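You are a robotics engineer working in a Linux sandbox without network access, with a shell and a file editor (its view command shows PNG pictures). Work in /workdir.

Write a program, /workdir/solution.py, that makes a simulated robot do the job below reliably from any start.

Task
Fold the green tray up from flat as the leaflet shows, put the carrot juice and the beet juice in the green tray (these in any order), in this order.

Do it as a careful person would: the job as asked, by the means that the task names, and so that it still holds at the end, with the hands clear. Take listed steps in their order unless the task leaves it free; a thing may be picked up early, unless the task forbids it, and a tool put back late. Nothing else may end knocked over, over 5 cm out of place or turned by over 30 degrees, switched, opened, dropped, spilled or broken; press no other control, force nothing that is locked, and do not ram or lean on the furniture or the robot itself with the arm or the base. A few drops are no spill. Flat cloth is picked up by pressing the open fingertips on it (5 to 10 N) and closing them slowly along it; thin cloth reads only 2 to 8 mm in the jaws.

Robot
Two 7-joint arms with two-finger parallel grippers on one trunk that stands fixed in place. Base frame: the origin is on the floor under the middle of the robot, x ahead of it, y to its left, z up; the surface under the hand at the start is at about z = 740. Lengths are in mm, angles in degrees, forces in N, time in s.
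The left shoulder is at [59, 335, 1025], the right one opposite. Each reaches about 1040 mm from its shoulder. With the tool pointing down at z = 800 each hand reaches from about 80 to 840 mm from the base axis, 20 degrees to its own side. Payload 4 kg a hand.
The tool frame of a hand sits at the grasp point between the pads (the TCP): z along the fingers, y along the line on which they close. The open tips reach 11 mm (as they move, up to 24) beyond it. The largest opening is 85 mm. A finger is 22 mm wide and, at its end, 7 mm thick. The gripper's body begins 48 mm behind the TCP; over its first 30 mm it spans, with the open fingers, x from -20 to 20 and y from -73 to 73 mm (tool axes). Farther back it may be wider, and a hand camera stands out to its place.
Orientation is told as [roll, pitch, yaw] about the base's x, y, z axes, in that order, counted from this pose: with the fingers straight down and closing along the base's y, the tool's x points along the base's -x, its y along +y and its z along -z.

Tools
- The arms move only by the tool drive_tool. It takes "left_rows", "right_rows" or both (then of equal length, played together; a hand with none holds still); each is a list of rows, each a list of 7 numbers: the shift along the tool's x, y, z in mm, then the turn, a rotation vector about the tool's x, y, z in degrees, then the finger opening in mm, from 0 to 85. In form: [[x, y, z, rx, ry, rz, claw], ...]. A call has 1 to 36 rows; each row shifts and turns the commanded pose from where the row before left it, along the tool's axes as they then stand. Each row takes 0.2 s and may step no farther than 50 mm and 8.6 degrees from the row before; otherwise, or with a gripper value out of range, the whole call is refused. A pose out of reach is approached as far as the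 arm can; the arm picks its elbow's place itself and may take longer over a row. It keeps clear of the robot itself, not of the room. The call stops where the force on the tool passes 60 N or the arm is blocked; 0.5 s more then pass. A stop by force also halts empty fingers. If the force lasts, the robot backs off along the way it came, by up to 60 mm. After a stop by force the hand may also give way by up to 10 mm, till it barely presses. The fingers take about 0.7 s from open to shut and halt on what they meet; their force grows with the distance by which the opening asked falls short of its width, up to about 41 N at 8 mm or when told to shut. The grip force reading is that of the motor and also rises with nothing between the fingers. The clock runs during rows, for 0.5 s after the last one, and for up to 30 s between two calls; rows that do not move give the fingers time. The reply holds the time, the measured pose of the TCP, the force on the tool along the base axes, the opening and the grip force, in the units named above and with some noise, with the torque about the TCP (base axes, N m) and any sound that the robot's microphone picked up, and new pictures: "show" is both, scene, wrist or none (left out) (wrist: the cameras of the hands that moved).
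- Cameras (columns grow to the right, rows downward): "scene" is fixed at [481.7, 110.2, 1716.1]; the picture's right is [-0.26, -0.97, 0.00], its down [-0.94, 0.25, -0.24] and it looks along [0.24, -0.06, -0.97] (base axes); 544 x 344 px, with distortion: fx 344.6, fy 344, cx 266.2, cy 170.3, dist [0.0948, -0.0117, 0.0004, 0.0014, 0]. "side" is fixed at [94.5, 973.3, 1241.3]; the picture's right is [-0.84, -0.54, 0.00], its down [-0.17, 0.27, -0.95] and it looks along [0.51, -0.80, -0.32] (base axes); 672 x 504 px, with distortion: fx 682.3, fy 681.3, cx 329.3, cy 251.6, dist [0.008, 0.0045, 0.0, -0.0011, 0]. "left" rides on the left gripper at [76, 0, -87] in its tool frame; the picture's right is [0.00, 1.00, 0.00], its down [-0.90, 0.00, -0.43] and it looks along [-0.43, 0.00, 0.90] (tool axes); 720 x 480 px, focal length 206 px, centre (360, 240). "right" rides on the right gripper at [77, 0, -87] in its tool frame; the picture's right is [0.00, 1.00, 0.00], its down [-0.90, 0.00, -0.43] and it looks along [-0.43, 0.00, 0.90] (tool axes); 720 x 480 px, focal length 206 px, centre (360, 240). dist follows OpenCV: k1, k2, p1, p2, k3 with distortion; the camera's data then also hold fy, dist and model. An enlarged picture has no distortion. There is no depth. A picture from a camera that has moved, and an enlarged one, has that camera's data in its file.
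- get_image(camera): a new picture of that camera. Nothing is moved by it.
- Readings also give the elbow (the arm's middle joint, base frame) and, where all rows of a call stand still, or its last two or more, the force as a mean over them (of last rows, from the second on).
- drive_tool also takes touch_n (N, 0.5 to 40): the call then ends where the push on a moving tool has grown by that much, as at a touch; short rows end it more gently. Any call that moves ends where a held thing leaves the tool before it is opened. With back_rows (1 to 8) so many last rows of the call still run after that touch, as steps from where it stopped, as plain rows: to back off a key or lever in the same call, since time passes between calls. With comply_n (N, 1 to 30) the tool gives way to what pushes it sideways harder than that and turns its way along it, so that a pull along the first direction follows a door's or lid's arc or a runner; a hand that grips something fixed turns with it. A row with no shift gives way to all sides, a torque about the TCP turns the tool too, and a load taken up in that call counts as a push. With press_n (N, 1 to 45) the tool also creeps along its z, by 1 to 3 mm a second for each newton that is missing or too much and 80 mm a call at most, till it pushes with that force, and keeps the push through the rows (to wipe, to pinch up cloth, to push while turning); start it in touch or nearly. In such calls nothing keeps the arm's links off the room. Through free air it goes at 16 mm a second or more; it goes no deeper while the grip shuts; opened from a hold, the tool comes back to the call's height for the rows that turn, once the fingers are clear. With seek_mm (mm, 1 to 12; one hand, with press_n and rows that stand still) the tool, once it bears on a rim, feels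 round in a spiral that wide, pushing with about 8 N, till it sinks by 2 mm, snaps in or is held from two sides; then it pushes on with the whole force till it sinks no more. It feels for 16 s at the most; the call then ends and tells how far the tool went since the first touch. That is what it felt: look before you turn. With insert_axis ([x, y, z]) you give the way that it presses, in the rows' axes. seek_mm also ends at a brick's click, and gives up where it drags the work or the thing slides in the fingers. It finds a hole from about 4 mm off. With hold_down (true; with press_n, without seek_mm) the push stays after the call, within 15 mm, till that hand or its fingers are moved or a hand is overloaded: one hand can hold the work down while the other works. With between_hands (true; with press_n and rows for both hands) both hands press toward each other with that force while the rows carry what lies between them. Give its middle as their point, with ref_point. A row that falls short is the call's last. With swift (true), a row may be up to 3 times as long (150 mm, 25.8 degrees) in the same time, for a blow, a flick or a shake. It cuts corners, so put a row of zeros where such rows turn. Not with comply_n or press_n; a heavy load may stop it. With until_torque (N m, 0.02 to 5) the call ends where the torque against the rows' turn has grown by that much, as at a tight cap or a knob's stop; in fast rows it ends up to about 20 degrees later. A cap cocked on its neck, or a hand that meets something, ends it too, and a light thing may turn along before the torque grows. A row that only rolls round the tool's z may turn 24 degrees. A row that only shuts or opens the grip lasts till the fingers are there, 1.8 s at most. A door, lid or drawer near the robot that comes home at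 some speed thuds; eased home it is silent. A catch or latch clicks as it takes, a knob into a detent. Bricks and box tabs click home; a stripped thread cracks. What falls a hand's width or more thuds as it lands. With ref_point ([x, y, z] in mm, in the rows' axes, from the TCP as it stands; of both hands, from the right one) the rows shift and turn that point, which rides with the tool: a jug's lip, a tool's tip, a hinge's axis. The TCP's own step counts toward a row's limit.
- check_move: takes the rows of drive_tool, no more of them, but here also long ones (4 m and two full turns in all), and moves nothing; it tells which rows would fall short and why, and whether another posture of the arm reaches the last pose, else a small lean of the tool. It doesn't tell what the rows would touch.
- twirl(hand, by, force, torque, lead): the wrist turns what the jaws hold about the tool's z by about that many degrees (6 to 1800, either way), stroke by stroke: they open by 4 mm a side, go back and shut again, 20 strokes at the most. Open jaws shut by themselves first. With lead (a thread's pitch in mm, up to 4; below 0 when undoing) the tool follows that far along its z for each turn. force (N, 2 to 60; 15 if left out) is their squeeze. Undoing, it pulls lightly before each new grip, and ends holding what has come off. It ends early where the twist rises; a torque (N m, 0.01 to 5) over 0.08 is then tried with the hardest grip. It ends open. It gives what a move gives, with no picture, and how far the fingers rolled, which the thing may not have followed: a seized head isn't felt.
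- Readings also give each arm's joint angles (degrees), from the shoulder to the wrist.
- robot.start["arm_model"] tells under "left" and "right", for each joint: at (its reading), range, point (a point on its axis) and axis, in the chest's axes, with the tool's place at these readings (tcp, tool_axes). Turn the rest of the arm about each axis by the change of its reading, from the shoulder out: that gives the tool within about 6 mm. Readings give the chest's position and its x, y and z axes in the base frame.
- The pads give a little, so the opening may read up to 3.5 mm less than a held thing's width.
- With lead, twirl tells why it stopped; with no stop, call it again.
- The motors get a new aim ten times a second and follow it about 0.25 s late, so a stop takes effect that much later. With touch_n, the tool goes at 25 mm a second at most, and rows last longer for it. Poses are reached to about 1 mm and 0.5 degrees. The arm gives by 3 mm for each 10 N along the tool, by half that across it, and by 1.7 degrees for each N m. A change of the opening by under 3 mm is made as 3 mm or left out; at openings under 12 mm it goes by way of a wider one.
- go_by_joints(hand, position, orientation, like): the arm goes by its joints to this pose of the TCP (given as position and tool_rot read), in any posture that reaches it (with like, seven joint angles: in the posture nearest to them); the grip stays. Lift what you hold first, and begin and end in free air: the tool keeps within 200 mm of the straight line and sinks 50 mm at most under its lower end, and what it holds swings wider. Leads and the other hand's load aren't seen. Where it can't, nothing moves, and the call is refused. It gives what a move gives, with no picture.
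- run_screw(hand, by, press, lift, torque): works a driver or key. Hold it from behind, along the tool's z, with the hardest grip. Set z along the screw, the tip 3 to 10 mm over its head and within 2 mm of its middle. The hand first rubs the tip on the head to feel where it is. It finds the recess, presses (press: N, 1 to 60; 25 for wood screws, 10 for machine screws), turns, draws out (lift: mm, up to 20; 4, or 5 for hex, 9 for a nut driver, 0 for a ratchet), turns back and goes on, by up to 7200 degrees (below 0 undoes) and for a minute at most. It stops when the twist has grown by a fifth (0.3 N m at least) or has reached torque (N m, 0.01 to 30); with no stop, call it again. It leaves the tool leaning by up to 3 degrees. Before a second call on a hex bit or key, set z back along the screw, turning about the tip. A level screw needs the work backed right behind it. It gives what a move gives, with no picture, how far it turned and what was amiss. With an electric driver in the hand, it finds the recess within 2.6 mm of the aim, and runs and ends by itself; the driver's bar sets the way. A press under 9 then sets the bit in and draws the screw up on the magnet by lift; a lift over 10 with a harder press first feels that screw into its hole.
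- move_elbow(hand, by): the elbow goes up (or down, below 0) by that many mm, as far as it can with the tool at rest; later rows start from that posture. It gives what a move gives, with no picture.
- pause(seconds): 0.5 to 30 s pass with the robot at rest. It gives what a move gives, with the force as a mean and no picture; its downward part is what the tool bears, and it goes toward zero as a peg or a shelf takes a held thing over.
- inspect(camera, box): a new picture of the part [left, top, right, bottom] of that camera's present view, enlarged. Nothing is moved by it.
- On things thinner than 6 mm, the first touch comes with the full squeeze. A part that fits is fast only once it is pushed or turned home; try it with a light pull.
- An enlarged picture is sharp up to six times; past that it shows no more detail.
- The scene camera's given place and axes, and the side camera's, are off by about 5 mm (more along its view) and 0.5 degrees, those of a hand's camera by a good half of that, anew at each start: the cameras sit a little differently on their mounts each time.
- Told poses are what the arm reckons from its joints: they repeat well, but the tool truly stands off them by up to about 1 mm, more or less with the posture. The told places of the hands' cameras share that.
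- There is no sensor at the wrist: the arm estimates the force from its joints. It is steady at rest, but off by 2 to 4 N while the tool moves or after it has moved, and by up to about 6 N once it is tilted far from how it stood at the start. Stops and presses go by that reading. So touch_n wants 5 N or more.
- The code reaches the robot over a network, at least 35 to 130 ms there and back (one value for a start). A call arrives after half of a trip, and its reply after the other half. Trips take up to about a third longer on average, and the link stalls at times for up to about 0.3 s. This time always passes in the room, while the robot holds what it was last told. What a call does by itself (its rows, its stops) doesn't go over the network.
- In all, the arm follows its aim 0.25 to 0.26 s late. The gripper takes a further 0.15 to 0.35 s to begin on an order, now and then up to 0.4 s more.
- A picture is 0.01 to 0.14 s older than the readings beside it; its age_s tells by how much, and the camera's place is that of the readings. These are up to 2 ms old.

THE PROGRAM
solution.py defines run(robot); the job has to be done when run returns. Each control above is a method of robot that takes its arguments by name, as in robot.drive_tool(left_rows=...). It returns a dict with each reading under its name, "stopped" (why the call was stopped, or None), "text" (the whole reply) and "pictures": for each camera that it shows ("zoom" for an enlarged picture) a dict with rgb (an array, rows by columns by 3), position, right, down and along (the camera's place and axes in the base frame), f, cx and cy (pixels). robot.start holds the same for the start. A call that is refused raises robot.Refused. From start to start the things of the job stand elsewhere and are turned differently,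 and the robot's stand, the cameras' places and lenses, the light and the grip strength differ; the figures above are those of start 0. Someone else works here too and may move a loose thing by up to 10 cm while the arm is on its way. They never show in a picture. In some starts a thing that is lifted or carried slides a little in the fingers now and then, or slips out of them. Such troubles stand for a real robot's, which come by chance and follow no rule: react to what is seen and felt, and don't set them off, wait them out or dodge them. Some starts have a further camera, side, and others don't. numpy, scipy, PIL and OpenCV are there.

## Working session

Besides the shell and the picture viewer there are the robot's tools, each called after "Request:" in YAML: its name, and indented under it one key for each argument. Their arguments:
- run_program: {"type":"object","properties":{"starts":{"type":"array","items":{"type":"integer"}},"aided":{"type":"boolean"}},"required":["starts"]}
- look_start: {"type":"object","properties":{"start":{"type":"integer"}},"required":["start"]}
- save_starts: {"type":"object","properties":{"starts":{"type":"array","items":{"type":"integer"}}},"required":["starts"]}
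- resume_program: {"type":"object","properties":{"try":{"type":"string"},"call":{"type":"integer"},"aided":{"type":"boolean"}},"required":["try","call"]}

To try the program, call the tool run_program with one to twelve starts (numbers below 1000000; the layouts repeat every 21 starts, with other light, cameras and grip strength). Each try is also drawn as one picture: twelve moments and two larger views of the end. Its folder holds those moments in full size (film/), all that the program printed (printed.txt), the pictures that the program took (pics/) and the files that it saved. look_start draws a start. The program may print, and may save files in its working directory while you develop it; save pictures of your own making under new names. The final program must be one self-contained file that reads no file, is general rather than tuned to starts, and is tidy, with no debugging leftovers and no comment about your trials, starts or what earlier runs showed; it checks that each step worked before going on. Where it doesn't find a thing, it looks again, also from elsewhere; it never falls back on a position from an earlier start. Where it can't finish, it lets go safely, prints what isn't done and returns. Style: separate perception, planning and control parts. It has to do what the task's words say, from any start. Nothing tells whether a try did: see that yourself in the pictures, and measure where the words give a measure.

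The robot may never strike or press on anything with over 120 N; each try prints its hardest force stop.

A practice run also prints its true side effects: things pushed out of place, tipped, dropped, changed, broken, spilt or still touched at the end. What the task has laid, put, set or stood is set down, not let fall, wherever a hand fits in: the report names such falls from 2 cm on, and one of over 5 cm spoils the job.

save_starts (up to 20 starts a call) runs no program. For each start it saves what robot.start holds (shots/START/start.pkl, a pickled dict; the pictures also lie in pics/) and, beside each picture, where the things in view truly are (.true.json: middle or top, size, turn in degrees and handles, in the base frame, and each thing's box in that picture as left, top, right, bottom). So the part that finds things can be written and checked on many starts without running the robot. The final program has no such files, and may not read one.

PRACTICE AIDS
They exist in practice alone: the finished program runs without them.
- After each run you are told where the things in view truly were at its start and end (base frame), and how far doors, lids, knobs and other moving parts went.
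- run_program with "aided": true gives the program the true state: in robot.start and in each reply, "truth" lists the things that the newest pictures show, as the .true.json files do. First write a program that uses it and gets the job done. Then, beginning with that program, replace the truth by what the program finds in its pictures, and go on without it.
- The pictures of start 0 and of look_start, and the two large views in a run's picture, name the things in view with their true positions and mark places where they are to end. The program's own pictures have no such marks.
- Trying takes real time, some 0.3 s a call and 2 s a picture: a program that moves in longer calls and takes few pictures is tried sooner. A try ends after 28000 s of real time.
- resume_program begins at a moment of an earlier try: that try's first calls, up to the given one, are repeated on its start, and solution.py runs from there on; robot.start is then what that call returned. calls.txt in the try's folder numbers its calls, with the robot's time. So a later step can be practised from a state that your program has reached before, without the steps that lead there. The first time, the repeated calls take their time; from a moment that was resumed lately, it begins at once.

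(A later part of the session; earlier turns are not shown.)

Request:
run_program:
  starts: [43,45,46,47,48,49,52,53,55,56,57,59]
  aided: true

```text
start 43: the program ran to its end; ended at 700 s after 369 calls; force stops 0; side effects: none; picture: runs/037_start43/film.png
truly, at the start (base frame, mm): green tray middle [674.0, -51.0, 741.0], turned -76.0 degrees; carrot juice middle [856.0, 5.0, 806.0], turned 82.0 degrees; green tray inside top [678.0, -50.0, 742.0], turned -76.0 degrees; beet juice middle [811.0, -260.0, 806.0], turned 156.0 degrees; green tray right front ear middle [623.0, -179.0, 741.0], turned to -0.0 degrees (shut 90.0, open 0.0); juicing bowl middle [640.0, -379.0, 776.0], turned 0.0 degrees; green tray front wall middle [594.0, -70.0, 741.0], turned to -0.0 degrees (shut 90.0, open 0.0); green tray right wall top middle [709.0, -192.0, 741.0], turned to -0.0 degrees (shut 90.0, open 0.0); green tray right outer wall middle [702.0, -164.0, 741.0], turned to 0.0 degrees (shut 90.0, open 0.0); green tray right inner wall middle [715.0, -219.0, 741.0], turned to -0.0 degrees (shut 90.0, open 0.0); green tray left front ear middle [569.0, 40.0, 741.0], turned to -0.0 degrees (shut 90.0, open 0.0); wiper cage middle [575.0, -513.0, 765.0], turned -90.0 degrees; green tray left inner wall middle [633.0, 117.0, 741.0], turned to -0.0 degrees (shut 90.0, open 0.0); green tray left wall top middle [640.0, 90.0, 741.0], turned to -0.0 degrees (shut 90.0, open 0.0); green tray left outer wall middle [647.0, 63.0, 741.0], turned to 0.0 degrees (shut 90.0, open 0.0); green tray right back ear middle [779.0, -141.0, 741.0], turned to 0.0 degrees (shut 90.0, open 0.0)
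truly, at the end (base frame, mm): green tray middle [598.0, -50.0, 741.0], turned -57.0 degrees; carrot juice middle [624.0, -88.0, 808.0], turned 82.0 degrees; green tray inside top [601.0, -48.0, 742.0], turned -57.0 degrees; beet juice middle [573.0, -9.0, 808.0], turned 157.0 degrees; wiper cage middle [575.0, -513.0, 765.0], turned -90.0 degrees; juicing bowl middle [640.0, -379.0, 776.0], turned 0.0 degrees; green tray right front ear middle [620.0, -142.0, 765.0], turned to 89.5 degrees (shut 90.0, open 0.0); green tray front wall middle [551.0, -81.0, 767.0], turned to 90.1 degrees (shut 90.0, open 0.0); green tray right wall top middle [646.0, -125.0, 793.0], turned to 84.5 degrees (shut 90.0, open 0.0); green tray right outer wall middle [648.0, -127.0, 767.0], turned to 89.5 degrees (shut 90.0, open 0.0); green tray right inner wall middle [645.0, -122.0, 768.0], turned to 94.6 degrees (shut 90.0, open 0.0); green tray left wall top middle [549.0, 24.0, 793.0], turned to 83.1 degrees (shut 90.0, open 0.0); green tray left back ear middle [577.0, 42.0, 767.0], turned to 89.5 degrees (shut 90.0, open 0.0); green tray left outer wall middle [548.0, 26.0, 767.0], turned to 89.5 degrees (shut 90.0, open 0.0); green tray left inner wall middle [551.0, 22.0, 768.0], turned to 96.0 degrees (shut 90.0, open 0.0); green tray left front ear middle [523.0, 7.0, 765.0], turned to 89.5 degrees (shut 90.0, open 0.0)
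truly, parts that move: green tray right front ear turns from 90 (shut) to 0 (open) degrees: -0 at the start, -76.1 to 170.4 on the way, 89.5 at the end; green tray front wall turns from 90 (shut) to 0 (open) degrees: -0 at the start, -0 to 164.9 on the way, 90.1 at the end; green tray right wall top turns from 90 (shut) to 0 (open) degrees: -0 at the start, -0 to 103.7 on the way, 84.5 at the end; green tray right outer wall turns from 90 (shut) to 0 (open) degrees: 0 at the start, 0 to 90.5 on the way, 89.5 at the end; green tray right inner wall turns from 90 (shut) to 0 (open) degrees: -0 at the start, -0 to 104.1 on the way, 94.6 at the end; green tray left front ear turns from 90 (shut) to 0 (open) degrees: -0 at the start, -76.1 to 159.9 on the way, 89.5 at the end; green tray left inner wall turns from 90 (shut) to 0 (open) degrees: -0 at the start, -0 to 106.9 on the way, 96 at the end; green tray left wall top turns from 90 (shut) to 0 (open) degrees: -0 at the start, -0 to 102.3 on the way, 83.1 at the end
Could not put the juice in the tray yet: stopped in row 6 (left hand): the held thing left the tool; the commanded pose is now the measured one.
The tray is folded and holds both juices.

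start 45: the program ran to its end; ended at 310 s after 168 calls; force stops 0; side effects: none; picture: runs/037_start45/film.png
truly, at the start (base frame, mm): green tray middle [623.0, 99.0, 741.0], turned 95.0 degrees; carrot juice middle [794.0, 194.0, 806.0], turned -31.0 degrees; green tray inside top [619.0, 99.0, 742.0], turned 95.0 degrees; beet juice middle [860.0, 27.0, 806.0], turned 107.0 degrees; green tray right inner wall middle [608.0, 272.0, 741.0], turned to -0.0 degrees (shut 90.0, open 0.0); juicing bowl middle [640.0, -229.0, 776.0], turned 0.0 degrees; green tray right wall top middle [611.0, 244.0, 741.0], turned to -0.0 degrees (shut 90.0, open 0.0); green tray right back ear middle [533.0, 205.0, 741.0], turned to -0.0 degrees (shut 90.0, open 0.0); green tray right outer wall middle [613.0, 216.0, 741.0], turned to 0.0 degrees (shut 90.0, open 0.0); wiper cage middle [575.0, -363.0, 765.0], turned -90.0 degrees; green tray left inner wall middle [637.0, -73.0, 741.0], turned to -0.0 degrees (shut 90.0, open 0.0); green tray left back ear middle [552.0, -20.0, 741.0], turned to 0.0 degrees (shut 90.0, open 0.0); green tray left wall top middle [635.0, -46.0, 741.0], turned to -0.0 degrees (shut 90.0, open 0.0); green tray right front ear middle [694.0, 218.0, 741.0], turned to -0.0 degrees (shut 90.0, open 0.0); green tray left outer wall middle [633.0, -17.0, 741.0], turned to 0.0 degrees (shut 90.0, open 0.0); cone strainer middle [706.0, -362.0, 768.0], turned -90.0 degrees
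truly, at the end (base frame, mm): green tray middle [593.0, 31.0, 741.0], turned 87.0 degrees; carrot juice middle [794.0, 194.0, 806.0], turned -31.0 degrees; green tray inside top [589.0, 31.0, 742.0], turned 87.0 degrees; beet juice middle [860.0, 27.0, 806.0], turned 107.0 degrees; wiper cage middle [575.0, -363.0, 765.0], turned -90.0 degrees; green tray right back ear middle [519.0, 148.0, 741.0], turned to 0.0 degrees (shut 90.0, open 0.0); green tray right inner wall middle [603.0, 204.0, 741.0], turned to -0.0 degrees (shut 90.0, open 0.0); juicing bowl middle [640.0, -229.0, 776.0], turned 0.0 degrees; green tray right wall top middle [601.0, 176.0, 741.0], turned to -0.0 degrees (shut 90.0, open 0.0); green tray left inner wall middle [584.0, -142.0, 741.0], turned to -0.0 degrees (shut 90.0, open 0.0); green tray right outer wall middle [600.0, 148.0, 741.0], turned to 0.0 degrees (shut 90.0, open 0.0); green tray left back ear middle [507.0, -77.0, 741.0], turned to 0.0 degrees (shut 90.0, open 0.0); cone strainer middle [706.0, -362.0, 768.0], turned -90.0 degrees; green tray left wall top middle [585.0, -114.0, 741.0], turned to -0.0 degrees (shut 90.0, open 0.0); motor base middle [615.0, -602.0, 822.0], turned -90.0 degrees; green tray left outer wall middle [587.0, -86.0, 741.0], turned to 0.0 degrees (shut 90.0, open 0.0)
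truly, parts that move: green tray right inner wall turns from 90 (shut) to 0 (open) degrees: -0 at the start, -0 to -0 on the way, -0 at the end; green tray right wall top turns from 90 (shut) to 0 (open) degrees: -0 at the start, -0 to -0 on the way, -0 at the end; green tray right back ear turns from 90 (shut) to 0 (open) degrees: -0 at the start, -0 to -0 on the way, 0 at the end; green tray right outer wall turns from 90 (shut) to 0 (open) degrees: 0 at the start, 0 to 0.1 on the way, 0 at the end; green tray left inner wall turns from 90 (shut) to 0 (open) degrees: -0 at the start, -0 to -0 on the way, -0 at the end; green tray left back ear turns from 90 (shut) to 0 (open) degrees: 0 at the start, 0 to 0 on the way, 0 at the end; green tray left wall top turns from 90 (shut) to 0 (open) degrees: -0 at the start, -0 to -0 on the way, -0 at the end; green tray right front ear turns from 90 (shut) to 0 (open) degrees: -0 at the start, -0 to -0 on the way, 0 at the end
Stopped: it was not possible to raise the near wall.
Not done: raise the near wall; raise the far wall; turn in the near right ear; turn in the far right ear; turn in the near left ear; turn in the far left ear; square the near wall; square the far wall; raise the left end; lock the left end; square the near wall; square the far wall; raise the right end; lock the right end; put the carrot juice in the tray; put the beet juice in the tray.

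start 46: the program ran to its end; ended at 672 s after 373 calls; force stops 0; side effects: none; picture: runs/037_start46/film.png
truly, at the start (base frame, mm): green tray middle [451.0, -17.0, 741.0], turned -35.0 degrees; carrot juice middle [553.0, 92.0, 806.0], turned -153.0 degrees; green tray inside top [454.0, -14.0, 742.0], turned -35.0 degrees; beet juice middle [662.0, -4.0, 806.0], turned -166.0 degrees; green tray right front ear middle [497.0, -148.0, 741.0], turned to -0.0 degrees (shut 90.0, open 0.0); green tray right wall top middle [570.0, -101.0, 741.0], turned to -0.0 degrees (shut 90.0, open 0.0); green tray right inner wall middle [593.0, -117.0, 741.0], turned to -0.0 degrees (shut 90.0, open 0.0); green tray right outer wall middle [547.0, -85.0, 741.0], turned to 0.0 degrees (shut 90.0, open 0.0); green tray front wall middle [404.0, -84.0, 741.0], turned to -0.0 degrees (shut 90.0, open 0.0); green tray right back ear middle [590.0, -17.0, 741.0], turned to 0.0 degrees (shut 90.0, open 0.0); juicing bowl middle [721.0, -311.0, 776.0], turned 45.0 degrees; green tray left back ear middle [406.0, 113.0, 741.0], turned to 0.0 degrees (shut 90.0, open 0.0); green tray back wall middle [499.0, 50.0, 741.0], turned to -0.0 degrees (shut 90.0, open 0.0); green tray left outer wall middle [356.0, 50.0, 741.0], turned to 0.0 degrees (shut 90.0, open 0.0); green tray left wall top middle [333.0, 66.0, 741.0], turned to -0.0 degrees (shut 90.0, open 0.0); green tray left front ear middle [313.0, -18.0, 741.0], turned to -0.0 degrees (shut 90.0, open 0.0)
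truly, at the end (base frame, mm): green tray middle [416.0, -117.0, 741.0], turned -52.0 degrees; carrot juice middle [386.0, -78.0, 808.0], turned -154.0 degrees; green tray inside top [419.0, -114.0, 742.0], turned -52.0 degrees; beet juice middle [445.0, -153.0, 808.0], turned -171.0 degrees; green tray right wall top middle [470.0, -187.0, 793.0], turned to 84.7 degrees (shut 90.0, open 0.0); green tray right front ear middle [444.0, -207.0, 767.0], turned to 89.5 degrees (shut 90.0, open 0.0); green tray right outer wall middle [472.0, -189.0, 767.0], turned to 89.5 degrees (shut 90.0, open 0.0); green tray right inner wall middle [469.0, -185.0, 768.0], turned to 94.5 degrees (shut 90.0, open 0.0); green tray front wall middle [371.0, -152.0, 767.0], turned to 86.3 degrees (shut 90.0, open 0.0); green tray right back ear middle [496.0, -167.0, 766.0], turned to 89.5 degrees (shut 90.0, open 0.0); green tray back wall middle [461.0, -82.0, 767.0], turned to 89.2 degrees (shut 90.0, open 0.0); green tray left wall top middle [362.0, -46.0, 793.0], turned to 82.7 degrees (shut 90.0, open 0.0); green tray left front ear middle [336.0, -67.0, 767.0], turned to 89.5 degrees (shut 90.0, open 0.0); green tray left inner wall middle [364.0, -48.0, 768.0], turned to 96.5 degrees (shut 90.0, open 0.0); green tray left outer wall middle [361.0, -44.0, 767.0], turned to 89.5 degrees (shut 90.0, open 0.0); green tray left back ear middle [387.0, -27.0, 766.0], turned to 89.5 degrees (shut 90.0, open 0.0)
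truly, parts that move: green tray right front ear turns from 90 (shut) to 0 (open) degrees: -0 at the start, -76.1 to 168.3 on the way, 89.5 at the end; green tray right wall top turns from 90 (shut) to 0 (open) degrees: -0 at the start, -0 to 104.3 on the way, 84.7 at the end; green tray right inner wall turns from 90 (shut) to 0 (open) degrees: -0 at the start, -0 to 102.8 on the way, 94.5 at the end; green tray right outer wall turns from 90 (shut) to 0 (open) degrees: 0 at the start, 0 to 90.5 on the way, 89.5 at the end; green tray front wall turns from 90 (shut) to 0 (open) degrees: -0 at the start, -0 to 164.8 on the way, 86.3 at the end; green tray right back ear turns from 90 (shut) to 0 (open) degrees: 0 at the start, -76.1 to 169.5 on the way, 89.5 at the end; green tray left back ear turns from 90 (shut) to 0 (open) degrees: 0 at the start, -76.1 to 162.4 on the way, 89.5 at the end; green tray back wall turns from 90 (shut) to 0 (open) degrees: -0 at the start, -0 to 164.8 on the way, 89.2 at the end
The tray is folded and holds both juices.

start 47: the program ran to its end; ended at 798 s after 426 calls; force stops 0; side effects: none; picture: runs/037_start47/film.png
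truly, at the start (base frame, mm): green tray middle [636.0, 166.0, 741.0], turned -122.0 degrees; carrot juice middle [855.0, 172.0, 806.0], turned 116.0 degrees; green tray inside top [640.0, 164.0, 742.0], turned -122.0 degrees; beet juice middle [808.0, 44.0, 806.0], turned -64.0 degrees; green tray right inner wall middle [545.0, 19.0, 741.0], turned to -0.0 degrees (shut 90.0, open 0.0); juicing bowl middle [640.0, -229.0, 776.0], turned 0.0 degrees; green tray right wall top middle [560.0, 42.0, 741.0], turned to -0.0 degrees (shut 90.0, open 0.0); green tray right back ear middle [645.0, 27.0, 741.0], turned to 0.0 degrees (shut 90.0, open 0.0); green tray right outer wall middle [575.0, 66.0, 741.0], turned to 0.0 degrees (shut 90.0, open 0.0); green tray left front ear middle [628.0, 304.0, 741.0], turned to -0.0 degrees (shut 90.0, open 0.0); green tray right front ear middle [509.0, 112.0, 741.0], turned to -0.0 degrees (shut 90.0, open 0.0); green tray front wall middle [567.0, 209.0, 741.0], turned to -0.0 degrees (shut 90.0, open 0.0); wiper cage middle [575.0, -363.0, 765.0], turned -90.0 degrees; green tray left outer wall middle [698.0, 265.0, 741.0], turned to 0.0 degrees (shut 90.0, open 0.0); green tray left wall top middle [713.0, 289.0, 741.0], turned to -0.0 degrees (shut 90.0, open 0.0); green tray left inner wall middle [728.0, 313.0, 741.0], turned to -0.0 degrees (shut 90.0, open 0.0)
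truly, at the end (base frame, mm): green tray middle [628.0, 77.0, 741.0], turned -128.0 degrees; carrot juice middle [599.0, 41.0, 808.0], turned 116.0 degrees; green tray inside top [631.0, 75.0, 742.0], turned -128.0 degrees; beet juice middle [656.0, 115.0, 808.0], turned -64.0 degrees; wiper cage middle [575.0, -363.0, 765.0], turned -90.0 degrees; juicing bowl middle [640.0, -229.0, 776.0], turned 0.0 degrees; green tray front wall middle [583.0, 111.0, 767.0], turned to 90.7 degrees (shut 90.0, open 0.0); cone strainer middle [706.0, -362.0, 768.0], turned -90.0 degrees; green tray left front ear middle [657.0, 167.0, 765.0], turned to 89.5 degrees (shut 90.0, open 0.0); green tray left wall top middle [682.0, 148.0, 793.0], turned to 83.0 degrees (shut 90.0, open 0.0); motor base middle [615.0, -602.0, 822.0], turned -90.0 degrees; green tray left inner wall middle [680.0, 145.0, 768.0], turned to 96.1 degrees (shut 90.0, open 0.0); green tray left outer wall middle [683.0, 150.0, 767.0], turned to 89.5 degrees (shut 90.0, open 0.0); green tray right front ear middle [549.0, 26.0, 765.0], turned to 89.5 degrees (shut 90.0, open 0.0); green tray right wall top middle [573.0, 7.0, 793.0], turned to 83.6 degrees (shut 90.0, open 0.0); juice beaker middle [735.0, -477.0, 788.0], turned -90.0 degrees
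truly, parts that move: green tray right inner wall turns from 90 (shut) to 0 (open) degrees: -0 at the start, -0 to 106.7 on the way, 95.6 at the end; green tray right wall top turns from 90 (shut) to 0 (open) degrees: -0 at the start, -0 to 103.9 on the way, 83.6 at the end; green tray right back ear turns from 90 (shut) to 0 (open) degrees: 0 at the start, -74.2 to 172 on the way, 89.5 at the end; green tray right outer wall turns from 90 (shut) to 0 (open) degrees: 0 at the start, 0 to 90.5 on the way, 89.5 at the end; green tray left front ear turns from 90 (shut) to 0 (open) degrees: -0 at the start, -75.4 to 160.2 on the way, 89.5 at the end; green tray right front ear turns from 90 (shut) to 0 (open) degrees: -0 at the start, -75.4 to 170 on the way, 89.5 at the end; green tray front wall turns from 90 (shut) to 0 (open) degrees: -0 at the start, -0 to 164.5 on the way, 90.7 at the end; green tray left outer wall turns from 90 (shut) to 0 (open) degrees: 0 at the start, 0 to 90.5 on the way, 89.5 at the end
The tray is folded and holds both juices.

start 48: the program ran to its end; ended at 727 s after 374 calls; force stops 0; side effects: none; picture: runs/037_start48/film.png
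truly, at the start (base frame, mm): green tray middle [649.0, 159.0, 741.0], turned -111.0 degrees; carrot juice middle [865.0, 149.0, 806.0], turned -55.0 degrees; green tray inside top [652.0, 157.0, 742.0], turned -111.0 degrees; beet juice middle [875.0, 15.0, 806.0], turned 28.0 degrees; green tray front wall middle [572.0, 188.0, 741.0], turned to -0.0 degrees (shut 90.0, open 0.0); green tray left front ear middle [613.0, 293.0, 741.0], turned to -0.0 degrees (shut 90.0, open 0.0); green tray right front ear middle [534.0, 82.0, 741.0], turned to -0.0 degrees (shut 90.0, open 0.0); green tray left outer wall middle [690.0, 268.0, 741.0], turned to 0.0 degrees (shut 90.0, open 0.0); green tray right inner wall middle [588.0, -3.0, 741.0], turned to -0.0 degrees (shut 90.0, open 0.0); green tray left wall top middle [700.0, 295.0, 741.0], turned to -0.0 degrees (shut 90.0, open 0.0); green tray right wall top middle [597.0, 23.0, 741.0], turned to -0.0 degrees (shut 90.0, open 0.0); green tray left inner wall middle [710.0, 321.0, 741.0], turned to -0.0 degrees (shut 90.0, open 0.0); green tray right outer wall middle [607.0, 49.0, 741.0], turned to 0.0 degrees (shut 90.0, open 0.0); green tray back wall middle [726.0, 130.0, 741.0], turned to -0.0 degrees (shut 90.0, open 0.0); green tray left back ear middle [764.0, 236.0, 741.0], turned to 0.0 degrees (shut 90.0, open 0.0); juicing bowl middle [640.0, -229.0, 776.0], turned 0.0 degrees
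truly, at the end (base frame, mm): green tray middle [565.0, 143.0, 741.0], turned -98.0 degrees; carrot juice middle [569.0, 188.0, 808.0], turned -55.0 degrees; green tray inside top [569.0, 142.0, 742.0], turned -98.0 degrees; beet juice middle [559.0, 96.0, 808.0], turned 28.0 degrees; green tray left wall top middle [578.0, 231.0, 793.0], turned to 84.5 degrees (shut 90.0, open 0.0); green tray left front ear middle [545.0, 235.0, 767.0], turned to 89.5 degrees (shut 90.0, open 0.0); wiper cage middle [575.0, -363.0, 765.0], turned -90.0 degrees; green tray left outer wall middle [578.0, 233.0, 767.0], turned to 89.5 degrees (shut 90.0, open 0.0); green tray left inner wall middle [577.0, 228.0, 768.0], turned to 94.7 degrees (shut 90.0, open 0.0); green tray front wall middle [508.0, 151.0, 767.0], turned to 86.4 degrees (shut 90.0, open 0.0); green tray left back ear middle [609.0, 226.0, 765.0], turned to 89.5 degrees (shut 90.0, open 0.0); juicing bowl middle [640.0, -229.0, 776.0], turned 0.0 degrees; green tray back wall middle [621.0, 135.0, 767.0], turned to 90.6 degrees (shut 90.0, open 0.0); green tray right wall top middle [553.0, 55.0, 793.0], turned to 83.3 degrees (shut 90.0, open 0.0); green tray right front ear middle [520.0, 60.0, 767.0], turned to 89.5 degrees (shut 90.0, open 0.0); cone strainer middle [706.0, -362.0, 768.0], turned -90.0 degrees
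truly, parts that move: green tray front wall turns from 90 (shut) to 0 (open) degrees: -0 at the start, -0 to 164.7 on the way, 86.4 at the end; green tray left front ear turns from 90 (shut) to 0 (open) degrees: -0 at the start, -76.1 to 161.6 on the way, 89.5 at the end; green tray right front ear turns from 90 (shut) to 0 (open) degrees: -0 at the start, -76.1 to 169.7 on the way, 89.5 at the end; green tray left outer wall turns from 90 (shut) to 0 (open) degrees: 0 at the start, 0 to 90.5 on the way, 89.5 at the end; green tray right inner wall turns from 90 (shut) to 0 (open) degrees: -0 at the start, -0 to 107.2 on the way, 95.8 at the end; green tray left wall top turns from 90 (shut) to 0 (open) degrees: -0 at the start, -0 to 103.7 on the way, 84.5 at the end; green tray right wall top turns from 90 (shut) to 0 (open) degrees: -0 at the start, -0 to 104.4 on the way, 83.3 at the end; green tray left inner wall turns from 90 (shut) to 0 (open) degrees: -0 at the start, -0 to 104.8 on the way, 94.7 at the end
The tray is folded and holds both juices.

start 49: the program ran to its end; ended at 618 s after 364 calls; force stops 0; side effects: none; picture: runs/037_start49/film.png
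truly, at the start (base frame, mm): green tray middle [568.0, -113.0, 741.0], turned -81.0 degrees; carrot juice middle [543.0, 108.0, 806.0], turned 129.0 degrees; green tray inside top [572.0, -113.0, 742.0], turned -81.0 degrees; beet juice middle [678.0, 53.0, 806.0], turned -110.0 degrees; green tray right front ear middle [505.0, -237.0, 741.0], turned to 0.0 degrees (shut 90.0, open 0.0); green tray right outer wall middle [585.0, -229.0, 741.0], turned to 0.0 degrees (shut 90.0, open 0.0); green tray right wall top middle [590.0, -257.0, 741.0], turned to -0.0 degrees (shut 90.0, open 0.0); green tray right inner wall middle [594.0, -284.0, 741.0], turned to -0.0 degrees (shut 90.0, open 0.0); green tray right back ear middle [664.0, -213.0, 741.0], turned to -0.0 degrees (shut 90.0, open 0.0); green tray front wall middle [487.0, -125.0, 741.0], turned to -0.0 degrees (shut 90.0, open 0.0); juicing bowl middle [721.0, -311.0, 776.0], turned 45.0 degrees; green tray back wall middle [649.0, -101.0, 741.0], turned to -0.0 degrees (shut 90.0, open 0.0); green tray left inner wall middle [542.0, 58.0, 741.0], turned to -0.0 degrees (shut 90.0, open 0.0); green tray left front ear middle [472.0, -14.0, 741.0], turned to -0.0 degrees (shut 90.0, open 0.0); green tray left wall top middle [546.0, 30.0, 741.0], turned to -0.0 degrees (shut 90.0, open 0.0); green tray left outer wall middle [551.0, 2.0, 741.0], turned to 0.0 degrees (shut 90.0, open 0.0)
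truly, at the end (base frame, mm): green tray middle [492.0, -142.0, 741.0], turned -66.0 degrees; carrot juice middle [476.0, -96.0, 808.0], turned 129.0 degrees; green tray inside top [496.0, -141.0, 742.0], turned -66.0 degrees; beet juice middle [517.0, -181.0, 808.0], turned -105.0 degrees; green tray right wall top middle [528.0, -224.0, 793.0], turned to 82.5 degrees (shut 90.0, open 0.0); green tray right front ear middle [499.0, -236.0, 765.0], turned to 89.5 degrees (shut 90.0, open 0.0); green tray right outer wall middle [529.0, -226.0, 767.0], turned to 89.5 degrees (shut 90.0, open 0.0); green tray right inner wall middle [527.0, -221.0, 768.0], turned to 96.6 degrees (shut 90.0, open 0.0); green tray front wall middle [441.0, -165.0, 767.0], turned to 90.0 degrees (shut 90.0, open 0.0); green tray right back ear middle [558.0, -210.0, 767.0], turned to 89.5 degrees (shut 90.0, open 0.0); green tray left wall top middle [457.0, -61.0, 793.0], turned to 82.3 degrees (shut 90.0, open 0.0); green tray back wall middle [545.0, -119.0, 767.0], turned to 86.3 degrees (shut 90.0, open 0.0); green tray left front ear middle [428.0, -74.0, 765.0], turned to 89.5 degrees (shut 90.0, open 0.0); green tray left inner wall middle [458.0, -64.0, 768.0], turned to 96.8 degrees (shut 90.0, open 0.0); green tray left outer wall middle [456.0, -59.0, 767.0], turned to 89.5 degrees (shut 90.0, open 0.0); green tray left back ear middle [487.0, -48.0, 767.0], turned to 89.5 degrees (shut 90.0, open 0.0)
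truly, parts that move: green tray right front ear turns from 90 (shut) to 0 (open) degrees: 0 at the start, -76.9 to 172 on the way, 89.5 at the end; green tray right outer wall turns from 90 (shut) to 0 (open) degrees: 0 at the start, 0 to 90.5 on the way, 89.5 at the end; green tray right wall top turns from 90 (shut) to 0 (open) degrees: -0 at the start, -0 to 101.2 on the way, 82.5 at the end; green tray right inner wall turns from 90 (shut) to 0 (open) degrees: -0 at the start, -0 to 106.7 on the way, 96.6 at the end; green tray right back ear turns from 90 (shut) to 0 (open) degrees: -0 at the start, -75 to 169.9 on the way, 89.5 at the end; green tray front wall turns from 90 (shut) to 0 (open) degrees: -0 at the start, -0 to 165.2 on the way, 90 at the end; green tray back wall turns from 90 (shut) to 0 (open) degrees: -0 at the start, -0 to 164.4 on the way, 86.3 at the end; green tray left inner wall turns from 90 (shut) to 0 (open) degrees: -0 at the start, -0 to 107.3 on the way, 96.8 at the end
The tray is folded and holds both juices.

start 52: the program ran to its end; ended at 629 s after 340 calls; force stops 0; side effects: none; picture: runs/037_start52/film.png
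truly, at the start (base frame, mm): green tray middle [659.0, -50.0, 741.0], turned -62.0 degrees; carrot juice middle [886.0, 129.0, 806.0], turned -114.0 degrees; green tray inside top [662.0, -48.0, 742.0], turned -62.0 degrees; beet juice middle [891.0, -93.0, 806.0], turned -107.0 degrees; green tray left inner wall middle [577.0, 103.0, 741.0], turned to -0.0 degrees (shut 90.0, open 0.0); green tray left wall top middle [590.0, 78.0, 741.0], turned to -0.0 degrees (shut 90.0, open 0.0); green tray left outer wall middle [603.0, 53.0, 741.0], turned to 0.0 degrees (shut 90.0, open 0.0); green tray left front ear middle [535.0, 11.0, 741.0], turned to -0.0 degrees (shut 90.0, open 0.0); green tray left back ear middle [676.0, 88.0, 741.0], turned to 0.0 degrees (shut 90.0, open 0.0); green tray right front ear middle [642.0, -187.0, 741.0], turned to -0.0 degrees (shut 90.0, open 0.0); green tray front wall middle [587.0, -89.0, 741.0], turned to -0.0 degrees (shut 90.0, open 0.0); green tray back wall middle [731.0, -11.0, 741.0], turned to -0.0 degrees (shut 90.0, open 0.0); juicing bowl middle [690.0, -329.0, 776.0], turned 0.0 degrees; wiper cage middle [625.0, -463.0, 765.0], turned -90.0 degrees; green tray right outer wall middle [714.0, -153.0, 741.0], turned to 0.0 degrees (shut 90.0, open 0.0); green tray right wall top middle [728.0, -178.0, 741.0], turned to -0.0 degrees (shut 90.0, open 0.0)
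truly, at the end (base frame, mm): green tray middle [580.0, 65.0, 741.0], turned -80.0 degrees; carrot juice middle [587.0, 16.0, 808.0], turned -114.0 degrees; green tray inside top [584.0, 66.0, 742.0], turned -80.0 degrees; beet juice middle [574.0, 114.0, 808.0], turned -106.0 degrees; green tray left wall top middle [565.0, 153.0, 794.0], turned to 74.5 degrees (shut 90.0, open 0.0); green tray left front ear middle [532.0, 147.0, 767.0], turned to 89.5 degrees (shut 90.0, open 0.0); green tray left outer wall middle [565.0, 155.0, 767.0], turned to 89.5 degrees (shut 90.0, open 0.0); green tray left inner wall middle [565.0, 150.0, 769.0], turned to 103.4 degrees (shut 90.0, open 0.0); wiper cage middle [625.0, -463.0, 765.0], turned -90.0 degrees; green tray left back ear middle [598.0, 158.0, 767.0], turned to 89.5 degrees (shut 90.0, open 0.0); juicing bowl middle [690.0, -329.0, 776.0], turned 0.0 degrees; green tray front wall middle [523.0, 56.0, 767.0], turned to 86.4 degrees (shut 90.0, open 0.0); green tray right front ear middle [562.0, -28.0, 767.0], turned to 89.5 degrees (shut 90.0, open 0.0); green tray right wall top middle [594.0, -22.0, 793.0], turned to 84.4 degrees (shut 90.0, open 0.0); green tray back wall middle [636.0, 75.0, 767.0], turned to 86.4 degrees (shut 90.0, open 0.0); green tray right outer wall middle [595.0, -25.0, 767.0], turned to 89.5 degrees (shut 90.0, open 0.0)
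truly, parts that move: green tray left inner wall turns from 90 (shut) to 0 (open) degrees: -0 at the start, -0.5 to 108.5 on the way, 103.4 at the end; green tray left wall top turns from 90 (shut) to 0 (open) degrees: -0 at the start, -0.8 to 103.1 on the way, 74.5 at the end; green tray left outer wall turns from 90 (shut) to 0 (open) degrees: 0 at the start, 0 to 90.5 on the way, 89.5 at the end; green tray left front ear turns from 90 (shut) to 0 (open) degrees: -0 at the start, -75.6 to 164.3 on the way, 89.5 at the end; green tray left back ear turns from 90 (shut) to 0 (open) degrees: 0 at the start, -74.8 to 160.2 on the way, 89.5 at the end; green tray right front ear turns from 90 (shut) to 0 (open) degrees: -0 at the start, -75.6 to 165.1 on the way, 89.5 at the end; green tray front wall turns from 90 (shut) to 0 (open) degrees: -0 at the start, -0.5 to 164.6 on the way, 86.4 at the end; green tray back wall turns from 90 (shut) to 0 (open) degrees: -0 at the start, -0 to 164.3 on the way, 86.4 at the end
The tray is folded and holds both juices.

start 53: the program ran to its end; ended at 625 s after 372 calls; force stops 0; side effects: none; picture: runs/037_start53/film.png
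truly, at the start (base frame, mm): green tray middle [672.0, 39.0, 741.0], turned -87.0 degrees; carrot juice middle [824.0, 71.0, 806.0], turned 3.0 degrees; green tray inside top [676.0, 39.0, 742.0], turned -87.0 degrees; beet juice middle [854.0, -51.0, 806.0], turned 92.0 degrees; green tray left front ear middle [586.0, 147.0, 741.0], turned to -0.0 degrees (shut 90.0, open 0.0); green tray left inner wall middle [663.0, 212.0, 741.0], turned to -0.0 degrees (shut 90.0, open 0.0); green tray left wall top middle [664.0, 184.0, 741.0], turned to -0.0 degrees (shut 90.0, open 0.0); green tray left outer wall middle [666.0, 156.0, 741.0], turned to 0.0 degrees (shut 90.0, open 0.0); green tray front wall middle [590.0, 35.0, 741.0], turned to -0.0 degrees (shut 90.0, open 0.0); green tray left back ear middle [746.0, 156.0, 741.0], turned to 0.0 degrees (shut 90.0, open 0.0); juicing bowl middle [640.0, -329.0, 776.0], turned 0.0 degrees; green tray right front ear middle [597.0, -78.0, 741.0], turned to -0.0 degrees (shut 90.0, open 0.0); green tray right inner wall middle [681.0, -134.0, 741.0], turned to -0.0 degrees (shut 90.0, open 0.0); green tray back wall middle [754.0, 43.0, 741.0], turned to -0.0 degrees (shut 90.0, open 0.0); green tray right wall top middle [679.0, -106.0, 741.0], turned to -0.0 degrees (shut 90.0, open 0.0); wiper cage middle [575.0, -463.0, 765.0], turned -90.0 degrees
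truly, at the end (base frame, mm): green tray middle [560.0, 85.0, 741.0], turned -92.0 degrees; carrot juice middle [560.0, 37.0, 808.0], turned 3.0 degrees; green tray inside top [564.0, 85.0, 742.0], turned -92.0 degrees; beet juice middle [562.0, 129.0, 808.0], turned 76.0 degrees; green tray left wall top middle [563.0, 173.0, 793.0], turned to 84.0 degrees (shut 90.0, open 0.0); green tray left front ear middle [530.0, 174.0, 766.0], turned to 89.5 degrees (shut 90.0, open 0.0); wiper cage middle [575.0, -463.0, 765.0], turned -90.0 degrees; green tray left outer wall middle [563.0, 176.0, 767.0], turned to 89.5 degrees (shut 90.0, open 0.0); green tray left inner wall middle [563.0, 171.0, 768.0], turned to 95.1 degrees (shut 90.0, open 0.0); green tray left back ear middle [595.0, 172.0, 766.0], turned to 89.5 degrees (shut 90.0, open 0.0); juicing bowl middle [640.0, -329.0, 776.0], turned 0.0 degrees; green tray front wall middle [503.0, 86.0, 767.0], turned to 87.7 degrees (shut 90.0, open 0.0); green tray back wall middle [617.0, 83.0, 767.0], turned to 88.8 degrees (shut 90.0, open 0.0); cone strainer middle [706.0, -462.0, 768.0], turned -90.0 degrees; green tray right wall top middle [558.0, -4.0, 793.0], turned to 83.9 degrees (shut 90.0, open 0.0); green tray right front ear middle [525.0, -3.0, 766.0], turned to 89.5 degrees (shut 90.0, open 0.0)
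truly, parts that move: green tray left front ear turns from 90 (shut) to 0 (open) degrees: -0 at the start, -77.1 to 160.9 on the way, 89.5 at the end; green tray left inner wall turns from 90 (shut) to 0 (open) degrees: -0 at the start, -0 to 105.3 on the way, 95.1 at the end; green tray left wall top turns from 90 (shut) to 0 (open) degrees: -0 at the start, -0 to 103.7 on the way, 84 at the end; green tray left outer wall turns from 90 (shut) to 0 (open) degrees: 0 at the start, 0 to 90.5 on the way, 89.5 at the end; green tray front wall turns from 90 (shut) to 0 (open) degrees: -0 at the start, -0 to 165 on the way, 87.7 at the end; green tray left back ear turns from 90 (shut) to 0 (open) degrees: 0 at the start, -74.8 to 162.5 on the way, 89.5 at the end; green tray right front ear turns from 90 (shut) to 0 (open) degrees: -0 at the start, -77.1 to 169.1 on the way, 89.5 at the end; green tray right inner wall turns from 90 (shut) to 0 (open) degrees: -0 at the start, -0 to 104 on the way, 95.3 at the end
The tray is folded and holds both juices.

start 55: the program ran to its end; ended at 820 s after 411 calls; force stops 0; side effects: none; picture: runs/037_start55/film.png
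truly, at the start (base frame, mm): green tray middle [629.0, -70.0, 741.0], turned -64.0 degrees; carrot juice middle [791.0, -39.0, 806.0], turned -174.0 degrees; green tray inside top [632.0, -69.0, 742.0], turned -64.0 degrees; beet juice middle [869.0, -277.0, 806.0], turned 91.0 degrees; green tray left inner wall middle [552.0, 85.0, 741.0], turned to -0.0 degrees (shut 90.0, open 0.0); green tray left wall top middle [564.0, 60.0, 741.0], turned to -0.0 degrees (shut 90.0, open 0.0); green tray left outer wall middle [577.0, 35.0, 741.0], turned to 0.0 degrees (shut 90.0, open 0.0); green tray left back ear middle [651.0, 67.0, 741.0], turned to 0.0 degrees (shut 90.0, open 0.0); green tray left front ear middle [507.0, -5.0, 741.0], turned to -0.0 degrees (shut 90.0, open 0.0); juicing bowl middle [640.0, -379.0, 776.0], turned 0.0 degrees; wiper cage middle [575.0, -513.0, 765.0], turned -90.0 degrees; green tray right front ear middle [607.0, -207.0, 741.0], turned to -0.0 degrees (shut 90.0, open 0.0); green tray back wall middle [702.0, -34.0, 741.0], turned to -0.0 degrees (shut 90.0, open 0.0); green tray front wall middle [555.0, -107.0, 741.0], turned to -0.0 degrees (shut 90.0, open 0.0); cone strainer middle [706.0, -512.0, 768.0], turned -90.0 degrees; green tray right inner wall middle [705.0, -225.0, 741.0], turned to -0.0 degrees (shut 90.0, open 0.0)
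truly, at the end (base frame, mm): green tray middle [607.0, -94.0, 741.0], turned -48.0 degrees; carrot juice middle [636.0, -128.0, 808.0], turned -175.0 degrees; green tray inside top [610.0, -92.0, 742.0], turned -48.0 degrees; beet juice middle [577.0, -58.0, 808.0], turned 91.0 degrees; wiper cage middle [575.0, -513.0, 765.0], turned -90.0 degrees; green tray front wall middle [564.0, -133.0, 767.0], turned to 86.2 degrees (shut 90.0, open 0.0); juicing bowl middle [640.0, -379.0, 776.0], turned 0.0 degrees; green tray right front ear middle [642.0, -182.0, 767.0], turned to 89.5 degrees (shut 90.0, open 0.0); green tray right wall top middle [667.0, -160.0, 794.0], turned to 74.4 degrees (shut 90.0, open 0.0); green tray left front ear middle [523.0, -51.0, 767.0], turned to 89.5 degrees (shut 90.0, open 0.0); green tray right inner wall middle [665.0, -158.0, 769.0], turned to 104.1 degrees (shut 90.0, open 0.0); green tray right outer wall middle [668.0, -162.0, 767.0], turned to 89.6 degrees (shut 90.0, open 0.0); green tray left wall top middle [547.0, -28.0, 793.0], turned to 82.6 degrees (shut 90.0, open 0.0); green tray left inner wall middle [549.0, -31.0, 768.0], turned to 96.5 degrees (shut 90.0, open 0.0); green tray left outer wall middle [546.0, -27.0, 767.0], turned to 89.5 degrees (shut 90.0, open 0.0); green tray right back ear middle [690.0, -139.0, 766.0], turned to 89.5 degrees (shut 90.0, open 0.0)
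truly, parts that move: green tray left inner wall turns from 90 (shut) to 0 (open) degrees: -0 at the start, -0 to 107.9 on the way, 96.5 at the end; green tray left wall top turns from 90 (shut) to 0 (open) degrees: -0 at the start, -0 to 102.2 on the way, 82.6 at the end; green tray left outer wall turns from 90 (shut) to 0 (open) degrees: 0 at the start, 0 to 90.4 on the way, 89.5 at the end; green tray left back ear turns from 90 (shut) to 0 (open) degrees: 0 at the start, -74.5 to 160.3 on the way, 89.5 at the end; green tray left front ear turns from 90 (shut) to 0 (open) degrees: -0 at the start, -75.5 to 161.8 on the way, 89.5 at the end; green tray right front ear turns from 90 (shut) to 0 (open) degrees: -0 at the start, -75.5 to 172 on the way, 89.5 at the end; green tray back wall turns from 90 (shut) to 0 (open) degrees: -0 at the start, -0 to 164.1 on the way, 89.3 at the end; green tray front wall turns from 90 (shut) to 0 (open) degrees: -0 at the start, -0 to 164.6 on the way, 86.2 at the end
The tray is folded and holds both juices.

start 56: the program ran to its end; ended at 635 s after 343 calls; force stops 0; side effects: none; picture: runs/037_start56/film.png
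truly, at the start (base frame, mm): green tray middle [647.0, -115.0, 741.0], turned -56.0 degrees; carrot juice middle [771.0, 84.0, 806.0], turned 145.0 degrees; green tray inside top [651.0, -113.0, 742.0], turned -56.0 degrees; beet juice middle [827.0, -75.0, 806.0], turned -71.0 degrees; green tray front wall middle [579.0, -161.0, 741.0], turned to -0.0 degrees (shut 90.0, open 0.0); green tray right front ear middle [644.0, -253.0, 741.0], turned to -0.0 degrees (shut 90.0, open 0.0); juicing bowl middle [640.0, -379.0, 776.0], turned 0.0 degrees; green tray left front ear middle [517.0, -67.0, 741.0], turned to -0.0 degrees (shut 90.0, open 0.0); green tray left inner wall middle [550.0, 28.0, 741.0], turned to -0.0 degrees (shut 90.0, open 0.0); green tray right outer wall middle [713.0, -212.0, 741.0], turned to 0.0 degrees (shut 90.0, open 0.0); wiper cage middle [575.0, -513.0, 765.0], turned -90.0 degrees; green tray left wall top middle [566.0, 5.0, 741.0], turned to -0.0 degrees (shut 90.0, open 0.0); green tray right wall top middle [729.0, -235.0, 741.0], turned to -0.0 degrees (shut 90.0, open 0.0); green tray left outer wall middle [582.0, -18.0, 741.0], turned to 0.0 degrees (shut 90.0, open 0.0); green tray right inner wall middle [745.0, -258.0, 741.0], turned to -0.0 degrees (shut 90.0, open 0.0); green tray left back ear middle [651.0, 24.0, 741.0], turned to 0.0 degrees (shut 90.0, open 0.0)
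truly, at the end (base frame, mm): green tray middle [557.0, -29.0, 741.0], turned -75.0 degrees; carrot juice middle [547.0, 15.0, 808.0], turned 145.0 degrees; green tray inside top [561.0, -28.0, 742.0], turned -75.0 degrees; beet juice middle [568.0, -73.0, 808.0], turned -71.0 degrees; wiper cage middle [575.0, -513.0, 765.0], turned -90.0 degrees; green tray right front ear middle [549.0, -123.0, 767.0], turned to 89.5 degrees (shut 90.0, open 0.0); green tray right wall top middle [580.0, -115.0, 793.0], turned to 83.4 degrees (shut 90.0, open 0.0); juicing bowl middle [640.0, -379.0, 776.0], turned 0.0 degrees; green tray right outer wall middle [581.0, -117.0, 767.0], turned to 89.5 degrees (shut 90.0, open 0.0); green tray right inner wall middle [580.0, -112.0, 768.0], turned to 95.8 degrees (shut 90.0, open 0.0); green tray left wall top middle [533.0, 56.0, 793.0], turned to 83.8 degrees (shut 90.0, open 0.0); green tray left front ear middle [501.0, 48.0, 767.0], turned to 89.5 degrees (shut 90.0, open 0.0); green tray left outer wall middle [533.0, 59.0, 767.0], turned to 89.5 degrees (shut 90.0, open 0.0); green tray front wall middle [501.0, -44.0, 767.0], turned to 86.6 degrees (shut 90.0, open 0.0); green tray right back ear middle [612.0, -106.0, 767.0], turned to 89.5 degrees (shut 90.0, open 0.0); green tray left inner wall middle [534.0, 54.0, 768.0], turned to 95.4 degrees (shut 90.0, open 0.0)
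truly, parts that move: green tray front wall turns from 90 (shut) to 0 (open) degrees: -0 at the start, -0 to 165 on the way, 86.6 at the end; green tray right front ear turns from 90 (shut) to 0 (open) degrees: -0 at the start, -76.3 to 161.2 on the way, 89.5 at the end; green tray left front ear turns from 90 (shut) to 0 (open) degrees: -0 at the start, -76.3 to 162.7 on the way, 89.5 at the end; green tray left inner wall turns from 90 (shut) to 0 (open) degrees: -0 at the start, -0.1 to 105.4 on the way, 95.4 at the end; green tray right outer wall turns from 90 (shut) to 0 (open) degrees: 0 at the start, 0 to 90.5 on the way, 89.5 at the end; green tray left wall top turns from 90 (shut) to 0 (open) degrees: -0 at the start, -0 to 103.6 on the way, 83.8 at the end; green tray right wall top turns from 90 (shut) to 0 (open) degrees: -0 at the start, -0 to 102.6 on the way, 83.4 at the end; green tray left outer wall turns from 90 (shut) to 0 (open) degrees: 0 at the start, 0 to 90.5 on the way, 89.5 at the end
The tray is folded and holds both juices.

start 57: the program ran to its end; ended at 205 s after 112 calls; force stops 0; side effects: none; picture: runs/037_start57/film.png
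truly, at the start (base frame, mm): green tray middle [667.0, -54.0, 741.0], turned -99.0 degrees; carrot juice middle [908.0, 96.0, 806.0], turned -71.0 degrees; green tray inside top [671.0, -54.0, 742.0], turned -99.0 degrees; beet juice middle [894.0, -10.0, 806.0], turned 97.0 degrees; green tray right front ear middle [569.0, -152.0, 741.0], turned to -0.0 degrees (shut 90.0, open 0.0); green tray left front ear middle [606.0, 71.0, 741.0], turned to -0.0 degrees (shut 90.0, open 0.0); green tray right inner wall middle [639.0, -225.0, 741.0], turned to -0.0 degrees (shut 90.0, open 0.0); green tray right wall top middle [643.0, -197.0, 741.0], turned to -0.0 degrees (shut 90.0, open 0.0); green tray left inner wall middle [695.0, 117.0, 741.0], turned to -0.0 degrees (shut 90.0, open 0.0); green tray right outer wall middle [648.0, -169.0, 741.0], turned to 0.0 degrees (shut 90.0, open 0.0); green tray left wall top middle [691.0, 90.0, 741.0], turned to -0.0 degrees (shut 90.0, open 0.0); green tray left outer wall middle [686.0, 62.0, 741.0], turned to 0.0 degrees (shut 90.0, open 0.0); juicing bowl middle [690.0, -379.0, 776.0], turned 0.0 degrees; green tray front wall middle [586.0, -40.0, 741.0], turned to -0.0 degrees (shut 90.0, open 0.0); green tray right back ear middle [728.0, -178.0, 741.0], turned to 0.0 degrees (shut 90.0, open 0.0); wiper cage middle [625.0, -513.0, 765.0], turned -90.0 degrees
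truly, at the end (base frame, mm): green tray middle [667.0, -54.0, 741.0], turned -99.0 degrees; carrot juice middle [908.0, 96.0, 806.0], turned -71.0 degrees; green tray inside top [671.0, -54.0, 742.0], turned -99.0 degrees; beet juice middle [894.0, -10.0, 806.0], turned 97.0 degrees; green tray right front ear middle [569.0, -152.0, 741.0], turned to -0.0 degrees (shut 90.0, open 0.0); green tray right inner wall middle [639.0, -225.0, 741.0], turned to -0.0 degrees (shut 90.0, open 0.0); wiper cage middle [625.0, -513.0, 765.0], turned -90.0 degrees; green tray right wall top middle [643.0, -197.0, 741.0], turned to -0.0 degrees (shut 90.0, open 0.0); juicing bowl middle [690.0, -379.0, 776.0], turned 0.0 degrees; green tray right outer wall middle [648.0, -169.0, 741.0], turned to 0.0 degrees (shut 90.0, open 0.0); green tray left front ear middle [606.0, 71.0, 741.0], turned to -0.0 degrees (shut 90.0, open 0.0); green tray front wall middle [586.0, -40.0, 741.0], turned to -0.0 degrees (shut 90.0, open 0.0); green tray right back ear middle [728.0, -178.0, 741.0], turned to 0.0 degrees (shut 90.0, open 0.0)
truly, parts that move: green tray right front ear turns from 90 (shut) to 0 (open) degrees: -0 at the start, -0 to -0 on the way, -0 at the end; green tray left front ear turns from 90 (shut) to 0 (open) degrees: -0 at the start, -0 to -0 on the way, -0 at the end; green tray right inner wall turns from 90 (shut) to 0 (open) degrees: -0 at the start, -0 to -0 on the way, -0 at the end; green tray right wall top turns from 90 (shut) to 0 (open) degrees: -0 at the start, -0 to -0 on the way, -0 at the end; green tray left inner wall turns from 90 (shut) to 0 (open) degrees: -0 at the start, -0 to -0 on the way, -0 at the end; green tray right outer wall turns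 from 90 (shut) to 0 (open) degrees: 0 at the start, 0 to 0 on the way, 0 at the end; green tray left wall top turns from 90 (shut) to 0 (open) degrees: -0 at the start, -0 to -0 on the way, -0 at the end; green tray left outer wall turns from 90 (shut) to 0 (open) degrees: 0 at the start, 0 to 0 on the way, 0 at the end
Could not survey the table yet: the blank is not where it was.
Could not survey the table yet: the blank is not where it was.
Could not survey the table yet: the blank is not where it was.
Could not survey the table yet: the blank is not where it was.
Could not survey the table yet: the blank is not where it was.
Could not survey the table yet: the blank is not where it was.
Stopped: the green blank was not found.
Not done: raise the near wall; raise the far wall; turn in the near right ear; turn in the far right ear; turn in the near left ear; turn in the far left ear; square the near wall; square the far wall; raise the left end; lock the left end; square the near wall; square the far wall; raise the right end; lock the right end; put the carrot juice in the tray; put the beet juice in the tray.

start 59: the program ran to its end; ended at 610 s after 376 calls; force stops 0; side effects: none; picture: runs/037_start59/film.png
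truly, at the start (base frame, mm): green tray middle [592.0, -10.0, 741.0], turned -93.0 degrees; carrot juice middle [741.0, 69.0, 806.0], turned 62.0 degrees; green tray inside top [596.0, -10.0, 742.0], turned -93.0 degrees; beet juice middle [837.0, -1.0, 806.0], turned -142.0 degrees; green tray right inner wall middle [582.0, -183.0, 741.0], turned to -0.0 degrees (shut 90.0, open 0.0); green tray right front ear middle [505.0, -118.0, 741.0], turned to -0.0 degrees (shut 90.0, open 0.0); green tray right wall top middle [584.0, -155.0, 741.0], turned to -0.0 degrees (shut 90.0, open 0.0); green tray right outer wall middle [585.0, -127.0, 741.0], turned to 0.0 degrees (shut 90.0, open 0.0); green tray left front ear middle [518.0, 107.0, 741.0], turned to -0.0 degrees (shut 90.0, open 0.0); green tray left inner wall middle [601.0, 163.0, 741.0], turned to -0.0 degrees (shut 90.0, open 0.0); green tray left wall top middle [600.0, 135.0, 741.0], turned to -0.0 degrees (shut 90.0, open 0.0); green tray left outer wall middle [598.0, 107.0, 741.0], turned to 0.0 degrees (shut 90.0, open 0.0); green tray right back ear middle [666.0, -127.0, 741.0], turned to -0.0 degrees (shut 90.0, open 0.0); green tray front wall middle [510.0, -5.0, 741.0], turned to -0.0 degrees (shut 90.0, open 0.0); green tray left back ear middle [678.0, 98.0, 741.0], turned to 0.0 degrees (shut 90.0, open 0.0); green tray back wall middle [674.0, -14.0, 741.0], turned to -0.0 degrees (shut 90.0, open 0.0)
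truly, at the end (base frame, mm): green tray middle [569.0, -57.0, 741.0], turned -85.0 degrees; carrot juice middle [562.0, -12.0, 808.0], turned 61.0 degrees; green tray inside top [573.0, -56.0, 742.0], turned -85.0 degrees; beet juice middle [570.0, -101.0, 808.0], turned -142.0 degrees; green tray right wall top middle [576.0, -145.0, 793.0], turned to 83.8 degrees (shut 90.0, open 0.0); green tray right front ear middle [543.0, -148.0, 767.0], turned to 89.5 degrees (shut 90.0, open 0.0); green tray right outer wall middle [577.0, -147.0, 767.0], turned to 89.5 degrees (shut 90.0, open 0.0); green tray right inner wall middle [576.0, -142.0, 768.0], turned to 95.3 degrees (shut 90.0, open 0.0); green tray right back ear middle [608.0, -142.0, 765.0], turned to 89.5 degrees (shut 90.0, open 0.0); green tray front wall middle [511.0, -62.0, 767.0], turned to 86.2 degrees (shut 90.0, open 0.0); green tray left wall top middle [562.0, 32.0, 793.0], turned to 83.8 degrees (shut 90.0, open 0.0); green tray left front ear middle [529.0, 29.0, 767.0], turned to 89.5 degrees (shut 90.0, open 0.0); green tray left outer wall middle [561.0, 34.0, 767.0], turned to 89.5 degrees (shut 90.0, open 0.0); green tray left inner wall middle [562.0, 29.0, 768.0], turned to 95.4 degrees (shut 90.0, open 0.0); green tray left back ear middle [593.0, 34.0, 765.0], turned to 89.5 degrees (shut 90.0, open 0.0); green tray back wall middle [625.0, -52.0, 767.0], turned to 90.4 degrees (shut 90.0, open 0.0)
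truly, parts that move: green tray right inner wall turns from 90 (shut) to 0 (open) degrees: -0 at the start, -0 to 106.1 on the way, 95.3 at the end; green tray right front ear turns from 90 (shut) to 0 (open) degrees: -0 at the start, -76 to 171.8 on the way, 89.5 at the end; green tray right wall top turns from 90 (shut) to 0 (open) degrees: -0 at the start, -0 to 104.1 on the way, 83.8 at the end; green tray right outer wall turns from 90 (shut) to 0 (open) degrees: 0 at the start, 0 to 90.5 on the way, 89.5 at the end; green tray left front ear turns from 90 (shut) to 0 (open) degrees: -0 at the start, -76 to 159.5 on the way, 89.5 at the end; green tray left inner wall turns from 90 (shut) to 0 (open) degrees: -0 at the start, -0 to 105.4 on the way, 95.4 at the end; green tray left wall top turns from 90 (shut) to 0 (open) degrees: -0 at the start, -0 to 102.9 on the way, 83.8 at the end; green tray left outer wall turns from 90 (shut) to 0 (open) degrees: 0 at the start, 0 to 90.5 on the way, 89.5 at the end
Could not put the juice in the tray yet: stopped in row 5 (left hand): the held thing left the tool; the commanded pose is now the measured one.
The tray is folded and holds both juices.
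```

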